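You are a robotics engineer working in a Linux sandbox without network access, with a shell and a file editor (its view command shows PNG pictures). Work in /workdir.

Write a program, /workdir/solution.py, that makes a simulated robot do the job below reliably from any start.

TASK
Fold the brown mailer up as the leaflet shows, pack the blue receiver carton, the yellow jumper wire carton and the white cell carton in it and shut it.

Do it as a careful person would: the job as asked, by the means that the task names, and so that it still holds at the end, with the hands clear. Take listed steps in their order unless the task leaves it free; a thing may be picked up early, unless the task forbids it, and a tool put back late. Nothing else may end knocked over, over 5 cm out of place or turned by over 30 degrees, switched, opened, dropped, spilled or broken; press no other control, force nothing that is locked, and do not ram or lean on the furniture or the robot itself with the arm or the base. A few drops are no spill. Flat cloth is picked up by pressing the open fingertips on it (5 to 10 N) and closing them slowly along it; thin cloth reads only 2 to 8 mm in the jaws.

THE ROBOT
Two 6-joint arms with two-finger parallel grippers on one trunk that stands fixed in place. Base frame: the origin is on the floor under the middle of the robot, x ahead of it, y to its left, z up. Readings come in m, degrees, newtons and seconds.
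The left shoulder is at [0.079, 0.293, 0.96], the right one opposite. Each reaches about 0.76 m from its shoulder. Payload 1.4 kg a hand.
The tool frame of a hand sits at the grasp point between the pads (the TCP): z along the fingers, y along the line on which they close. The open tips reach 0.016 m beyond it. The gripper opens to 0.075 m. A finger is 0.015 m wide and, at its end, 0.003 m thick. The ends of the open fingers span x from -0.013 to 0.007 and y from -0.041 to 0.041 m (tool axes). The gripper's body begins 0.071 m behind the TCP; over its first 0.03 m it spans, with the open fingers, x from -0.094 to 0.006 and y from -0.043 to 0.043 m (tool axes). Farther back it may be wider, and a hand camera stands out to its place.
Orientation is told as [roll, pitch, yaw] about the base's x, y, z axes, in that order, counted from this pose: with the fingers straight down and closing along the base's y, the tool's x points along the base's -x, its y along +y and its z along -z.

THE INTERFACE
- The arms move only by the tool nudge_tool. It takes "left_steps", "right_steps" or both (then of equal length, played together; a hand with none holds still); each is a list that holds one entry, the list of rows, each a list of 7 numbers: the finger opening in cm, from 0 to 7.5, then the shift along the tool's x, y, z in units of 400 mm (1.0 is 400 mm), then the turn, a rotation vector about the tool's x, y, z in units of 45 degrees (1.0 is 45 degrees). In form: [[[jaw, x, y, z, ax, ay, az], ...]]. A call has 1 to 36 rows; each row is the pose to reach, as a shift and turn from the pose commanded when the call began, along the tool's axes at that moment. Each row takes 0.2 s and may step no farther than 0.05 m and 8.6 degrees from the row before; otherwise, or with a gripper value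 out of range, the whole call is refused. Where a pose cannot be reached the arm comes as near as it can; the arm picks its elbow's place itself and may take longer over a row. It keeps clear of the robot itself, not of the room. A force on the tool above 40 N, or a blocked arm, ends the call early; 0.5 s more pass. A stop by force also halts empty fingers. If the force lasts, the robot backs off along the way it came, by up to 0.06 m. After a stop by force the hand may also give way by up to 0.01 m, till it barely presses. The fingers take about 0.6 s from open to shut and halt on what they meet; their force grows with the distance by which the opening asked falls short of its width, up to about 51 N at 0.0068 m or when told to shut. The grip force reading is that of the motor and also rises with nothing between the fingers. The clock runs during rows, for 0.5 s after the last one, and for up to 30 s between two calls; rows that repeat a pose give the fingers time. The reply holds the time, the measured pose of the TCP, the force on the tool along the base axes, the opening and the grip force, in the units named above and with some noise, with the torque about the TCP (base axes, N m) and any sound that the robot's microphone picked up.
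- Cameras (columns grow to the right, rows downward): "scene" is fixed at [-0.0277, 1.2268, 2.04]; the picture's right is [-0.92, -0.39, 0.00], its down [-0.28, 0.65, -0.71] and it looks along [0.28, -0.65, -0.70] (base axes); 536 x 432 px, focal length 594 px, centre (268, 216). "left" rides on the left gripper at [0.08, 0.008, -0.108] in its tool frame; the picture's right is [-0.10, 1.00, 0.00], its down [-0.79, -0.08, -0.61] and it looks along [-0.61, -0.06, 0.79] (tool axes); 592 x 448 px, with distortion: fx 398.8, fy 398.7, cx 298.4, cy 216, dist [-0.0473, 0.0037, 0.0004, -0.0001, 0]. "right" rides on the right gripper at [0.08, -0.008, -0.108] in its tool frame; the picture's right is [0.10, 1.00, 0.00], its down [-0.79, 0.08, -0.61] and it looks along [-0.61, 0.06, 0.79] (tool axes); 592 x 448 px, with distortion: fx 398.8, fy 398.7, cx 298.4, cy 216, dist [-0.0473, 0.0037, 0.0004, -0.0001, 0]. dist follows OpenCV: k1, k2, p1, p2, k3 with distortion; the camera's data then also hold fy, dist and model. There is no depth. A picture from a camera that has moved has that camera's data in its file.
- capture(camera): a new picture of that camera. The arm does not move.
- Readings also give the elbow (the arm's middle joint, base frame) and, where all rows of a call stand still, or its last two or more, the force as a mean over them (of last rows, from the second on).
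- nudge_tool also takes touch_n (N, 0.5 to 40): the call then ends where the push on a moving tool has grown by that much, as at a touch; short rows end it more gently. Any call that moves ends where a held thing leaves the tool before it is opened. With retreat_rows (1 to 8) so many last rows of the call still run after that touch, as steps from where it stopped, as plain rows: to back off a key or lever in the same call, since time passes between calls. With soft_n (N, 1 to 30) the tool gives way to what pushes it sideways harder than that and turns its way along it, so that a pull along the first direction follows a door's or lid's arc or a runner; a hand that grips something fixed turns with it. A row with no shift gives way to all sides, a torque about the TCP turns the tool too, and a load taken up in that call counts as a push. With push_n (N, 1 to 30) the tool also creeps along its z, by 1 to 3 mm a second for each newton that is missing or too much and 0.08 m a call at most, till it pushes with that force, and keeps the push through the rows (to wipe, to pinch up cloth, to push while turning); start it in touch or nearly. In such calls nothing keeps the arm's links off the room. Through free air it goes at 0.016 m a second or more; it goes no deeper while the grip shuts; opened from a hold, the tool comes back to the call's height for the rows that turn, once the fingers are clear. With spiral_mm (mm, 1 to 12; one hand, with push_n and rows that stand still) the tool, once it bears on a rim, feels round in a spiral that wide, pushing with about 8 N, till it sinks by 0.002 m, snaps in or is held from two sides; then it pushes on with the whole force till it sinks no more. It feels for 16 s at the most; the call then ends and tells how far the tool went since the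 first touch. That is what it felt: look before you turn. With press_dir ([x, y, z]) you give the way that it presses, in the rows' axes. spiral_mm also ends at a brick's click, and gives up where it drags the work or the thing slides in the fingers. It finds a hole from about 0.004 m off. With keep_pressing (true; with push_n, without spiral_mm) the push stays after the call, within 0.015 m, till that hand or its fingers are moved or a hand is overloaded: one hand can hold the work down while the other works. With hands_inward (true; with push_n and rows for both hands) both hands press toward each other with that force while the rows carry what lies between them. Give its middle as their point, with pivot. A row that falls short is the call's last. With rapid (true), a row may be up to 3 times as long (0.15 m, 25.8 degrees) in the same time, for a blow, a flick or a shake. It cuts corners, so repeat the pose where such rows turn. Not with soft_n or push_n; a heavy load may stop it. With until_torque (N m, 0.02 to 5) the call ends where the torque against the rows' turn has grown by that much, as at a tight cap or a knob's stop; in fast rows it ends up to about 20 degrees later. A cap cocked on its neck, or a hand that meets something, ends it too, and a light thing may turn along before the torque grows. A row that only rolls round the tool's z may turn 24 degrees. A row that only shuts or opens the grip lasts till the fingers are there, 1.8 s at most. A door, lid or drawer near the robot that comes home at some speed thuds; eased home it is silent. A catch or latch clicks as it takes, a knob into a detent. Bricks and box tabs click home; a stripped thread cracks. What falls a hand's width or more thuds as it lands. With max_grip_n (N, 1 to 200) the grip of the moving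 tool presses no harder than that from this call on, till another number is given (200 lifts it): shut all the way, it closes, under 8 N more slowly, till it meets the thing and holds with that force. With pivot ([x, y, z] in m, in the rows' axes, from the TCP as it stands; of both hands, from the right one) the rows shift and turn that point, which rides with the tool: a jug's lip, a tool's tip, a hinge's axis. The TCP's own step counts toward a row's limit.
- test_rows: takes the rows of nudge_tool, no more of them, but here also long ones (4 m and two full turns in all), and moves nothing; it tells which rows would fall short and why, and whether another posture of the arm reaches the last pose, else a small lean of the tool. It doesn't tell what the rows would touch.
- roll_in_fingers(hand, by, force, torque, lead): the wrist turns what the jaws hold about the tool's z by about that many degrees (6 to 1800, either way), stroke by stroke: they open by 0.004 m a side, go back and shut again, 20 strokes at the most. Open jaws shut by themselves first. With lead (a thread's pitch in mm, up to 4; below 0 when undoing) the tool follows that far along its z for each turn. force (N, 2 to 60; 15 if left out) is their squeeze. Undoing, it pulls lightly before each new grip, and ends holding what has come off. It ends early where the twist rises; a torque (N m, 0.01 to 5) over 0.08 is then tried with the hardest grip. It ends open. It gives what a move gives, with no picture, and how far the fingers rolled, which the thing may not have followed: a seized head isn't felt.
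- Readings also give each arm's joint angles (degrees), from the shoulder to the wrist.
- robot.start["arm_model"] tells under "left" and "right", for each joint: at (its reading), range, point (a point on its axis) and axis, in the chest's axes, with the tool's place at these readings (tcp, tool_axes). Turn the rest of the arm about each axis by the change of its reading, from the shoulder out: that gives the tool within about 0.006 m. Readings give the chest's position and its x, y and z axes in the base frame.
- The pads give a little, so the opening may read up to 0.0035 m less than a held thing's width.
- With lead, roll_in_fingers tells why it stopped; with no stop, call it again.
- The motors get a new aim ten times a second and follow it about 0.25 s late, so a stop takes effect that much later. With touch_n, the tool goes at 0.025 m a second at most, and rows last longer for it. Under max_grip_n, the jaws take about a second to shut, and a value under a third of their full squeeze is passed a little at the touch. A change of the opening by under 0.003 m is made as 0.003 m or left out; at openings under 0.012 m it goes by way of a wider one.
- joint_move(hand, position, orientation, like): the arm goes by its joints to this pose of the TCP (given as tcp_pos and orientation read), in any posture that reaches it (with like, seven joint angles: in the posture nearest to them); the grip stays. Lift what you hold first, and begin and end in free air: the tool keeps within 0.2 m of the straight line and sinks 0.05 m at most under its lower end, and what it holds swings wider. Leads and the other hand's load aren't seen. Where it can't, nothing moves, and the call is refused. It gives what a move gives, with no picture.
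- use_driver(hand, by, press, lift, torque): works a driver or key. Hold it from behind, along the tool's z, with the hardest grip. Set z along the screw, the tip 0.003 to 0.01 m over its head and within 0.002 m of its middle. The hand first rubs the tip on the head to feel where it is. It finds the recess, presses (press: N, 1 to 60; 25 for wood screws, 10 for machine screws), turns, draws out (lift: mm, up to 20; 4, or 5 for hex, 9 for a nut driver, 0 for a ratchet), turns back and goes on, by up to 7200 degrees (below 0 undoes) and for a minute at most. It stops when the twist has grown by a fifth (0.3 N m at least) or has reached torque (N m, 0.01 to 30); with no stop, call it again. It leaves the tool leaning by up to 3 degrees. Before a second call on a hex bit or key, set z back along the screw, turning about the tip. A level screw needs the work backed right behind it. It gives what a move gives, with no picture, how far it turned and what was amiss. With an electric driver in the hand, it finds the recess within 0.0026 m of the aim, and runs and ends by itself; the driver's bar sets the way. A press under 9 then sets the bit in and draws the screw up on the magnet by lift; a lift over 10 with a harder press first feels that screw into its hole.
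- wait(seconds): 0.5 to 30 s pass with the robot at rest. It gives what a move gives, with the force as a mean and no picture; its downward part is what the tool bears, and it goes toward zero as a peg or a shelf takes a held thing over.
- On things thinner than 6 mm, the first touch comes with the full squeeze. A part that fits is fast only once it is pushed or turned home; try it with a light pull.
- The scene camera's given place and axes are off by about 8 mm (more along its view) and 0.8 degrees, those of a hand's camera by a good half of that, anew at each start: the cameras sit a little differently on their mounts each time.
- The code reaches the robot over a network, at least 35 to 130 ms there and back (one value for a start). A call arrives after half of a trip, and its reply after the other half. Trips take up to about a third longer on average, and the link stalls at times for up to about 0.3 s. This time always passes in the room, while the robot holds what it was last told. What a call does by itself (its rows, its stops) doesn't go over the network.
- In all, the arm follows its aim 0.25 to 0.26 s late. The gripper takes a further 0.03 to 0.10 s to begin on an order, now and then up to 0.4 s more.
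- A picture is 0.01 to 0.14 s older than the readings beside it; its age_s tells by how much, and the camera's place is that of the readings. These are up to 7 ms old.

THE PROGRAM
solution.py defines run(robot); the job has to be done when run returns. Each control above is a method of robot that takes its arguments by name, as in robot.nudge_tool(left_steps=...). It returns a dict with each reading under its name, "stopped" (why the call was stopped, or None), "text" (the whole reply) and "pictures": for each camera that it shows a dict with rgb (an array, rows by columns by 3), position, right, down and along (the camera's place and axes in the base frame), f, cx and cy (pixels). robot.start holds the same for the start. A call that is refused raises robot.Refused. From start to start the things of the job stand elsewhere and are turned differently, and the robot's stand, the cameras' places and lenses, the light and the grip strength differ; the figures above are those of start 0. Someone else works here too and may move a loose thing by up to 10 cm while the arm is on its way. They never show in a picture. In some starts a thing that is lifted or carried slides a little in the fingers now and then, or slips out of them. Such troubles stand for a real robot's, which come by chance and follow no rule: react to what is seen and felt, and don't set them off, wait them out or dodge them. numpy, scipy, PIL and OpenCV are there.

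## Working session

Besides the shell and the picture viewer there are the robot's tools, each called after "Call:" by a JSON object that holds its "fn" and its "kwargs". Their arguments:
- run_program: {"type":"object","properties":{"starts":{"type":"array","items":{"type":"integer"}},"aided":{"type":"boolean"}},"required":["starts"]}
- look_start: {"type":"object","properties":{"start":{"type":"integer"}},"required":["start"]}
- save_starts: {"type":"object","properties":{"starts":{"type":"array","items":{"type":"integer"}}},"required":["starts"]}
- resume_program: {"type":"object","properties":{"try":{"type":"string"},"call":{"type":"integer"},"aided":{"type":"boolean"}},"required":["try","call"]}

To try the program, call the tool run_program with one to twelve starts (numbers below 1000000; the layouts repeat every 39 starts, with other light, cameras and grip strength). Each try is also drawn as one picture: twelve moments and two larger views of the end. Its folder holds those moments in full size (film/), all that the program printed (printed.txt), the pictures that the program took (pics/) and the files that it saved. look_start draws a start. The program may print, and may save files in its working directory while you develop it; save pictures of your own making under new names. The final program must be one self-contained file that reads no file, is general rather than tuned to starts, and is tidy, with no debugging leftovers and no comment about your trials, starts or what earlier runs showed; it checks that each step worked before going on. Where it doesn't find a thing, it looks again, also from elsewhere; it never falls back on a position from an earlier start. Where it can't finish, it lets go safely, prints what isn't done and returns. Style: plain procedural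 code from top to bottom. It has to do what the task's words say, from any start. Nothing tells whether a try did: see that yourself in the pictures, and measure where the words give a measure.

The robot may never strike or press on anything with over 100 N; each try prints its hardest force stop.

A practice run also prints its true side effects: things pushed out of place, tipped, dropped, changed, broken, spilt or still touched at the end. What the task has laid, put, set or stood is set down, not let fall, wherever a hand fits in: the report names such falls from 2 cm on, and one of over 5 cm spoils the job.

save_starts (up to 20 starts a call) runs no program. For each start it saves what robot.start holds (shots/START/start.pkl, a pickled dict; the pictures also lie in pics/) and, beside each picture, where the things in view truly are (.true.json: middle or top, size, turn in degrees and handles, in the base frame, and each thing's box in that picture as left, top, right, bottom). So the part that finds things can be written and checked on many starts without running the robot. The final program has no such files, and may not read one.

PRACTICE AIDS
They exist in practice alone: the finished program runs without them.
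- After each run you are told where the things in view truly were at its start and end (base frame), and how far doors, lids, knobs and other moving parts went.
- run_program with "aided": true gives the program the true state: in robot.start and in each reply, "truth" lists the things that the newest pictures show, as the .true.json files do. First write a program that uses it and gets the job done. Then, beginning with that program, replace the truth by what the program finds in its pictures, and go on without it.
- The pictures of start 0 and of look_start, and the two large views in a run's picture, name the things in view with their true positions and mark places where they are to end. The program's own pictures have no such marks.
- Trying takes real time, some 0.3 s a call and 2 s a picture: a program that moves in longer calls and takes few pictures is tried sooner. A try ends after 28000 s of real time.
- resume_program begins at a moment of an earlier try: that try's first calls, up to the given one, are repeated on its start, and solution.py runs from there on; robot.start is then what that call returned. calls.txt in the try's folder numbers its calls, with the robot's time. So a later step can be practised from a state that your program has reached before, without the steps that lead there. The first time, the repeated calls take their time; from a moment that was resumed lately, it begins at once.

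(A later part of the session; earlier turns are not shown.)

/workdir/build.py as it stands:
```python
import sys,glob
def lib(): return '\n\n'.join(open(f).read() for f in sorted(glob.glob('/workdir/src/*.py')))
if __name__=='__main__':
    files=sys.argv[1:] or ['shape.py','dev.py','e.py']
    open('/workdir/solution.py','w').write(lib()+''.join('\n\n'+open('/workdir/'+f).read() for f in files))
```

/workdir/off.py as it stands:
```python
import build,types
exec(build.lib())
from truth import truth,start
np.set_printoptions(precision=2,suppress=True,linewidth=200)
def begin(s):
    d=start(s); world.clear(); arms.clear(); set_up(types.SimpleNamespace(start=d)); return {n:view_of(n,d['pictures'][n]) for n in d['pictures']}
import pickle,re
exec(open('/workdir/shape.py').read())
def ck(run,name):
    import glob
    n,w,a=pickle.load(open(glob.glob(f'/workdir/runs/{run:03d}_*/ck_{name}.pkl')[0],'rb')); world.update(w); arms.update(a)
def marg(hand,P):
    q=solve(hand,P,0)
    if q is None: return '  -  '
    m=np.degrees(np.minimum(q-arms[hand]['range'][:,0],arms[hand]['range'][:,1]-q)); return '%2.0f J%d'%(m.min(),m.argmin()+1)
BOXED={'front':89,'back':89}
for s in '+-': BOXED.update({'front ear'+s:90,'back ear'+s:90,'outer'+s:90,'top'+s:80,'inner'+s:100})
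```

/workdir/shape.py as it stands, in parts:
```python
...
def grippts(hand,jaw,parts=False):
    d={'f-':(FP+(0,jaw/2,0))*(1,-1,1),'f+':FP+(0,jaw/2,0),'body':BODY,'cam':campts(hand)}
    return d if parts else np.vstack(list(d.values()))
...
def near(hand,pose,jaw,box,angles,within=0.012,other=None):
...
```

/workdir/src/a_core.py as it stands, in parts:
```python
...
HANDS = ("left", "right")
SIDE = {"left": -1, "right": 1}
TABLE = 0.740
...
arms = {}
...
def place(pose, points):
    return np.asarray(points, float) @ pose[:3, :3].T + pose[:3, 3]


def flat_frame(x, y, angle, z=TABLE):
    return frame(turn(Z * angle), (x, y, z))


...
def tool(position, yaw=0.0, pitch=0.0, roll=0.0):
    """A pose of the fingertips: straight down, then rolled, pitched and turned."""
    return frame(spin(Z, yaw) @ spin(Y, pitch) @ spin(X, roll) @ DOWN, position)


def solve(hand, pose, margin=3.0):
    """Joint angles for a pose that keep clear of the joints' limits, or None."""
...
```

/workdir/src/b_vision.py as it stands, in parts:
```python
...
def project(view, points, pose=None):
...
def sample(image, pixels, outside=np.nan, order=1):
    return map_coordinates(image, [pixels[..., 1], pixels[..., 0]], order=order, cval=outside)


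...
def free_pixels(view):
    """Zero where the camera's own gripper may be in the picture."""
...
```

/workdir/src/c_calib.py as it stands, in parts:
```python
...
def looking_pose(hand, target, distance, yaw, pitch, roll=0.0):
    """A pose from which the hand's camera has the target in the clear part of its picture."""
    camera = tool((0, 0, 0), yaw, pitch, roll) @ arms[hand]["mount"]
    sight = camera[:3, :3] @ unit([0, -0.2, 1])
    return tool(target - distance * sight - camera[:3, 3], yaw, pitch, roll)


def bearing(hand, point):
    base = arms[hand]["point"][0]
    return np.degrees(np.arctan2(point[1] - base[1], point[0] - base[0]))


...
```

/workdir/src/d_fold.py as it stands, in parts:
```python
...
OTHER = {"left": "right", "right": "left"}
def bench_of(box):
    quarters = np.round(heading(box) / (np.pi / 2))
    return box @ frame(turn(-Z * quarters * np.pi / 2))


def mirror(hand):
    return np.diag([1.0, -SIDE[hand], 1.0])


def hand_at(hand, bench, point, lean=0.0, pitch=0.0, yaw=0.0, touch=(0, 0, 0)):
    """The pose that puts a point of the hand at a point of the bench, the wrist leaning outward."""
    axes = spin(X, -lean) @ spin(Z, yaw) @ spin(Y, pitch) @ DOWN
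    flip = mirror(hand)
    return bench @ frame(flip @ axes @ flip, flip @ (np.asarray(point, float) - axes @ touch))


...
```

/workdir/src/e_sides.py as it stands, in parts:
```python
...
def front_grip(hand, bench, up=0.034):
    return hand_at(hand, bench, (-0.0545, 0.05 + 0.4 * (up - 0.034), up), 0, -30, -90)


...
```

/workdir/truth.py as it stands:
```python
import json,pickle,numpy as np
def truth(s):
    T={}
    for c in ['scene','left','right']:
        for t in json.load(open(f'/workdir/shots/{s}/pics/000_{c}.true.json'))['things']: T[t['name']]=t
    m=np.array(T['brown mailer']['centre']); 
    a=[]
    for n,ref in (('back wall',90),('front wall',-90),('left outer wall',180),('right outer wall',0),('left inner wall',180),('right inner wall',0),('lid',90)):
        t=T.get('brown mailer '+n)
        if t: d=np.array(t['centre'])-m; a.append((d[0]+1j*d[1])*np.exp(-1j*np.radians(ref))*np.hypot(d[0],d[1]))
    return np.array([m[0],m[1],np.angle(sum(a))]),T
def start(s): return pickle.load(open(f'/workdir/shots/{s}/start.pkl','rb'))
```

```bash
cd /workdir; cat > o1.py <<'E'
from off import *
ck(54,'held')
# reach of drag poses
for P in ((0.74,-0.04),(0.74,-0.16),(0.71,-0.03),(0.20,-0.08),(0.21,-0.04),(0.24,-0.09),(0.28,-0.14),(0.29,-0.18),(0.31,-0.25)):
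    r=''
    for pitch in (35,20,0,-20,-35,-50,-60):
        for dy in ((0,) if P[0]>0.5 else (None,60)):
            p=np.r_[P,TABLE+0.017]; yaw=0 if dy is None else bearing('right',p)+dy
            T=tool(p,yaw,pitch); g=place(T,grippts('right',0)); lo=g[g[:,2]<0.9][:,0].min()
            r+=' %d/%d:%s%s'%(pitch,yaw,marg('right',T).strip()[:5],'!' if lo<0.175 else '') if marg('right',T).strip()!='-' else ''
    print(P,r)
box=flat_frame(0.44,0.16,-np.pi/2); bench=bench_of(box); A={'front':90,'back':88}
for h in HANDS:
    o=OTHER[h]; H=front_grip(o,bench)
    for tgt,d,yaw,pitch in (((0,0.05,0.03),0.36,55,10),((0,0.05,0.03),0.36,45,10),((0,0.06,0.03),0.34,60,5),((0.03,0.06,0.10),0.34,55,-5),((0.03,0.06,0.10),0.34,45,5),((0.02,0.06,0.07),0.36,55,0)):
        t=place(bench,mirror(h)@tgt); P=looking_pose(h,t,d,SIDE[h]*yaw,pitch)
        print(h,tgt,d,yaw,pitch,np.round(mirror(h)@place(np.linalg.inv(bench),P[:3,3])*1000),marg(h,P),near(h,P,0.075,box,A,0.04,H))
    P=hand_at(h,bench,(0,0.22,0.13),50,-15); print(marg(h,P),near(h,P,0,box,A,0.04,H))
E
python3 o1.py
```

```text
(0.74, -0.04)  -60/20:31 J3
(0.74, -0.16)  -50/11:34 J3 -60/11:46 J2
(0.71, -0.03)  -50/22:17 J3 -60/22:43 J2
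(0.2, -0.08)  35/0:30 J4 35/117:31 J4! 20/0:44 J4! 20/117:45 J4! 0/0:45 J3! 0/117:44 J3! -20/0:33 J3! -20/117:33 J3! -35/0:27 J3! -35/117:28 J3! -50/0:25 J3! -50/117:27 J3! -60/0:26 J3! -60/117:25 J6!
(0.21, -0.04)  35/0:26 J4 35/120:26 J4! 20/0:40 J4! 20/120:40 J4! 0/0:55 J3! 0/120:55 J3! -20/0:43 J3! -20/120:43 J3! -35/0:37 J3! -35/120:37 J3! -50/0:34 J3! -50/120:34 J3! -60/0:28 J5! -60/120:28 J5
(0.24, -0.09)  35/0:24 J4 35/109:29 J4! 20/0:40 J4 20/109:43 J4! 0/0:50 J3! 0/109:49 J3! -20/0:35 J3! -20/109:37 J3 -35/0:27 J3! -35/109:32 J3 -50/0:21 J3! -50/109:30 J3 -60/0:20 J3! -60/109:28 J5
(0.28, -0.14)  35/0:19 J4 35/96:30 J4 20/0:36 J4 20/96:44 J4 0/0:51 J3 0/96:47 J3 -20/0:32 J3! -20/96:36 J3 -35/0:20 J3! -35/96:31 J3 -50/0:11 J3! -50/96:29 J3 -60/0:7 J3! -60/96:28 J5
(0.29, -0.18)  35/0:19 J4 35/87:32 J4 20/0:36 J4 20/87:45 J4 0/0:48 J3 0/87:44 J3 -20/0:28 J3! -20/87:33 J3 -35/0:15 J3! -35/87:28 J3 -50/0:4 J3! -50/87:27 J3 -60/87:25 J6
(0.31, -0.25)  35/0:17 J4 35/71:32 J4 20/0:35 J4 20/71:46 J4 0/0:48 J3 0/71:43 J3 -20/0:26 J3! -20/71:32 J3 -35/0:11 J3! -35/71:27 J3 -50/71:26 J3 -60/71:24 J6
left (0, 0.05, 0.03) 0.36 55 10 [-20.  92. 239.]   -   UNREACHABLE
left (0, 0.05, 0.03) 0.36 45 10 [-27.  88. 239.]   -   UNREACHABLE
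left (0, 0.06, 0.03) 0.34 60 5 [-22. 113. 215.]  5 J4  J4 margin 5 ARMS 21 f-/m5
left (0.03, 0.06, 0.1) 0.34 55 -5 [-15. 136. 273.]   -   UNREACHABLE
left (0.03, 0.06, 0.1) 0.34 45 5 [ -5. 105. 285.]   -   UNREACHABLE
left (0.02, 0.06, 0.07) 0.36 55 0 [-20. 131. 267.]   -   UNREACHABLE
15 J4 
right (0, 0.05, 0.03) 0.36 55 10 [-23.  95. 248.]   -   UNREACHABLE
right (0, 0.05, 0.03) 0.36 45 10 [-31.  90. 248.]   -   UNREACHABLE
right (0, 0.06, 0.03) 0.34 60 5 [-26. 117. 225.]   -   UNREACHABLE
right (0.03, 0.06, 0.1) 0.34 55 -5 [-19. 141. 281.]   -   UNREACHABLE
right (0.03, 0.06, 0.1) 0.34 45 5 [ -9. 108. 295.]   -   UNREACHABLE
right (0.02, 0.06, 0.07) 0.36 55 0 [-25. 136. 276.]   -   UNREACHABLE
47 J5 
```

```bash
cd /workdir; cat > o1.py <<'E'
from off import *
import itertools
v=begin(2); ck(54,'held')
box=flat_frame(0.44,0.16,-np.pi/2); bench=bench_of(box); A={'front':90,'back':88}
low=[(a,u,z) for a in (-0.06,0.06) for u in (-0.09,0,0.09,0.14) for z in (0,0.065)]+[(a,0.22,0) for a in (-0.05,0.05)]
high=[(a,u,z) for a in (-0.0,0.06) for u in (-0.08,0.08,0.13) for z in (0.07,0.17)]+[(0.055,u,0.23) for u in (-0.07,0.07)]+[(-0.055,0.09,0),(0.055,0.09,0),(-0.055,0,0)]
for name,pts in (('low',low),('high',high)):
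  res=[]
  for ahead,out,up,yaw,pitch,lean in itertools.product((-0.12,-0.08,-0.04),(0.11,0.14,0.17,0.2),(0.12,0.16,0.2,0.24),(-25,-40,-55,-70),(10,0,-10,-20),(0,15)):
    sc=[]
    for h in HANDS:
        P=hand_at(h,bench,(ahead,out,up),lean,pitch,yaw); V=dict(v[h],pose=P@arms[h]['mount'],jaw=0.075)
        if 'fr'+h not in globals(): globals()['fr'+h]=cv2.erode(free_pixels(V),np.ones((15,15),np.uint8),borderValue=0)
        px=project(V,place(bench,np.array(pts)@mirror(h))); sc.append(sample(globals()['fr'+h],px,0,0).mean())
    res.append((min(sc),ahead,out,up,yaw,pitch,lean))
  res.sort(reverse=True); n=0
  for s,ahead,out,up,yaw,pitch,lean in res:
    Ps={h:hand_at(h,bench,(ahead,out,up),lean,pitch,yaw) for h in HANDS}
    if all(solve(h,Ps[h],10) is not None for h in HANDS):
        t=[near(h,Ps[h],0.075,box,A,0.03,front_grip(OTHER[h],bench)) for h in HANDS]
        if not any(t): print(name,round(s,2),ahead,out,up,yaw,pitch,lean,[marg(h,Ps[h]) for h in HANDS]); n+=1
    if n>7: break
E
time python3 o1.py
```

```text
low 0.94 -0.12 0.2 0.2 -25 -10 15 ['20 J4', '37 J4']
low 0.89 -0.04 0.2 0.16 -40 0 15 ['18 J4', '23 J4']
low 0.89 -0.08 0.2 0.2 -40 -10 15 ['18 J4', '35 J4']
low 0.89 -0.08 0.2 0.12 -40 -20 15 ['41 J4', '59 J3']
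low 0.89 -0.08 0.17 0.2 -40 -20 0 ['31 J4', '34 J4']
low 0.89 -0.08 0.17 0.2 -55 0 15 ['14 J4', '18 J4']
low 0.89 -0.08 0.17 0.12 -25 -10 15 ['40 J4', '51 J4']
low 0.89 -0.12 0.2 0.24 -25 -10 0 ['16 J4', '13 J4']
high 0.88 -0.04 0.2 0.2 -55 -20 15 ['17 J4', '46 J4']
high 0.88 -0.08 0.2 0.24 -55 -20 0 ['15 J4', '25 J4']
high 0.88 -0.08 0.2 0.2 -55 -20 15 ['17 J4', '49 J4']
high 0.82 -0.04 0.2 0.24 -25 -20 15 ['19 J4', '38 J4']
high 0.82 -0.04 0.2 0.24 -55 -20 0 ['15 J4', '22 J4']
high 0.82 -0.04 0.2 0.2 -55 -10 15 ['13 J4', '30 J4']
high 0.82 -0.04 0.2 0.16 -55 -20 15 ['26 J4', '55 J4']
high 0.82 -0.04 0.2 0.16 -70 -20 15 ['19 J4', '52 J4']
real	0m2.352s
user	0m2.474s
sys	0m0.072s
```

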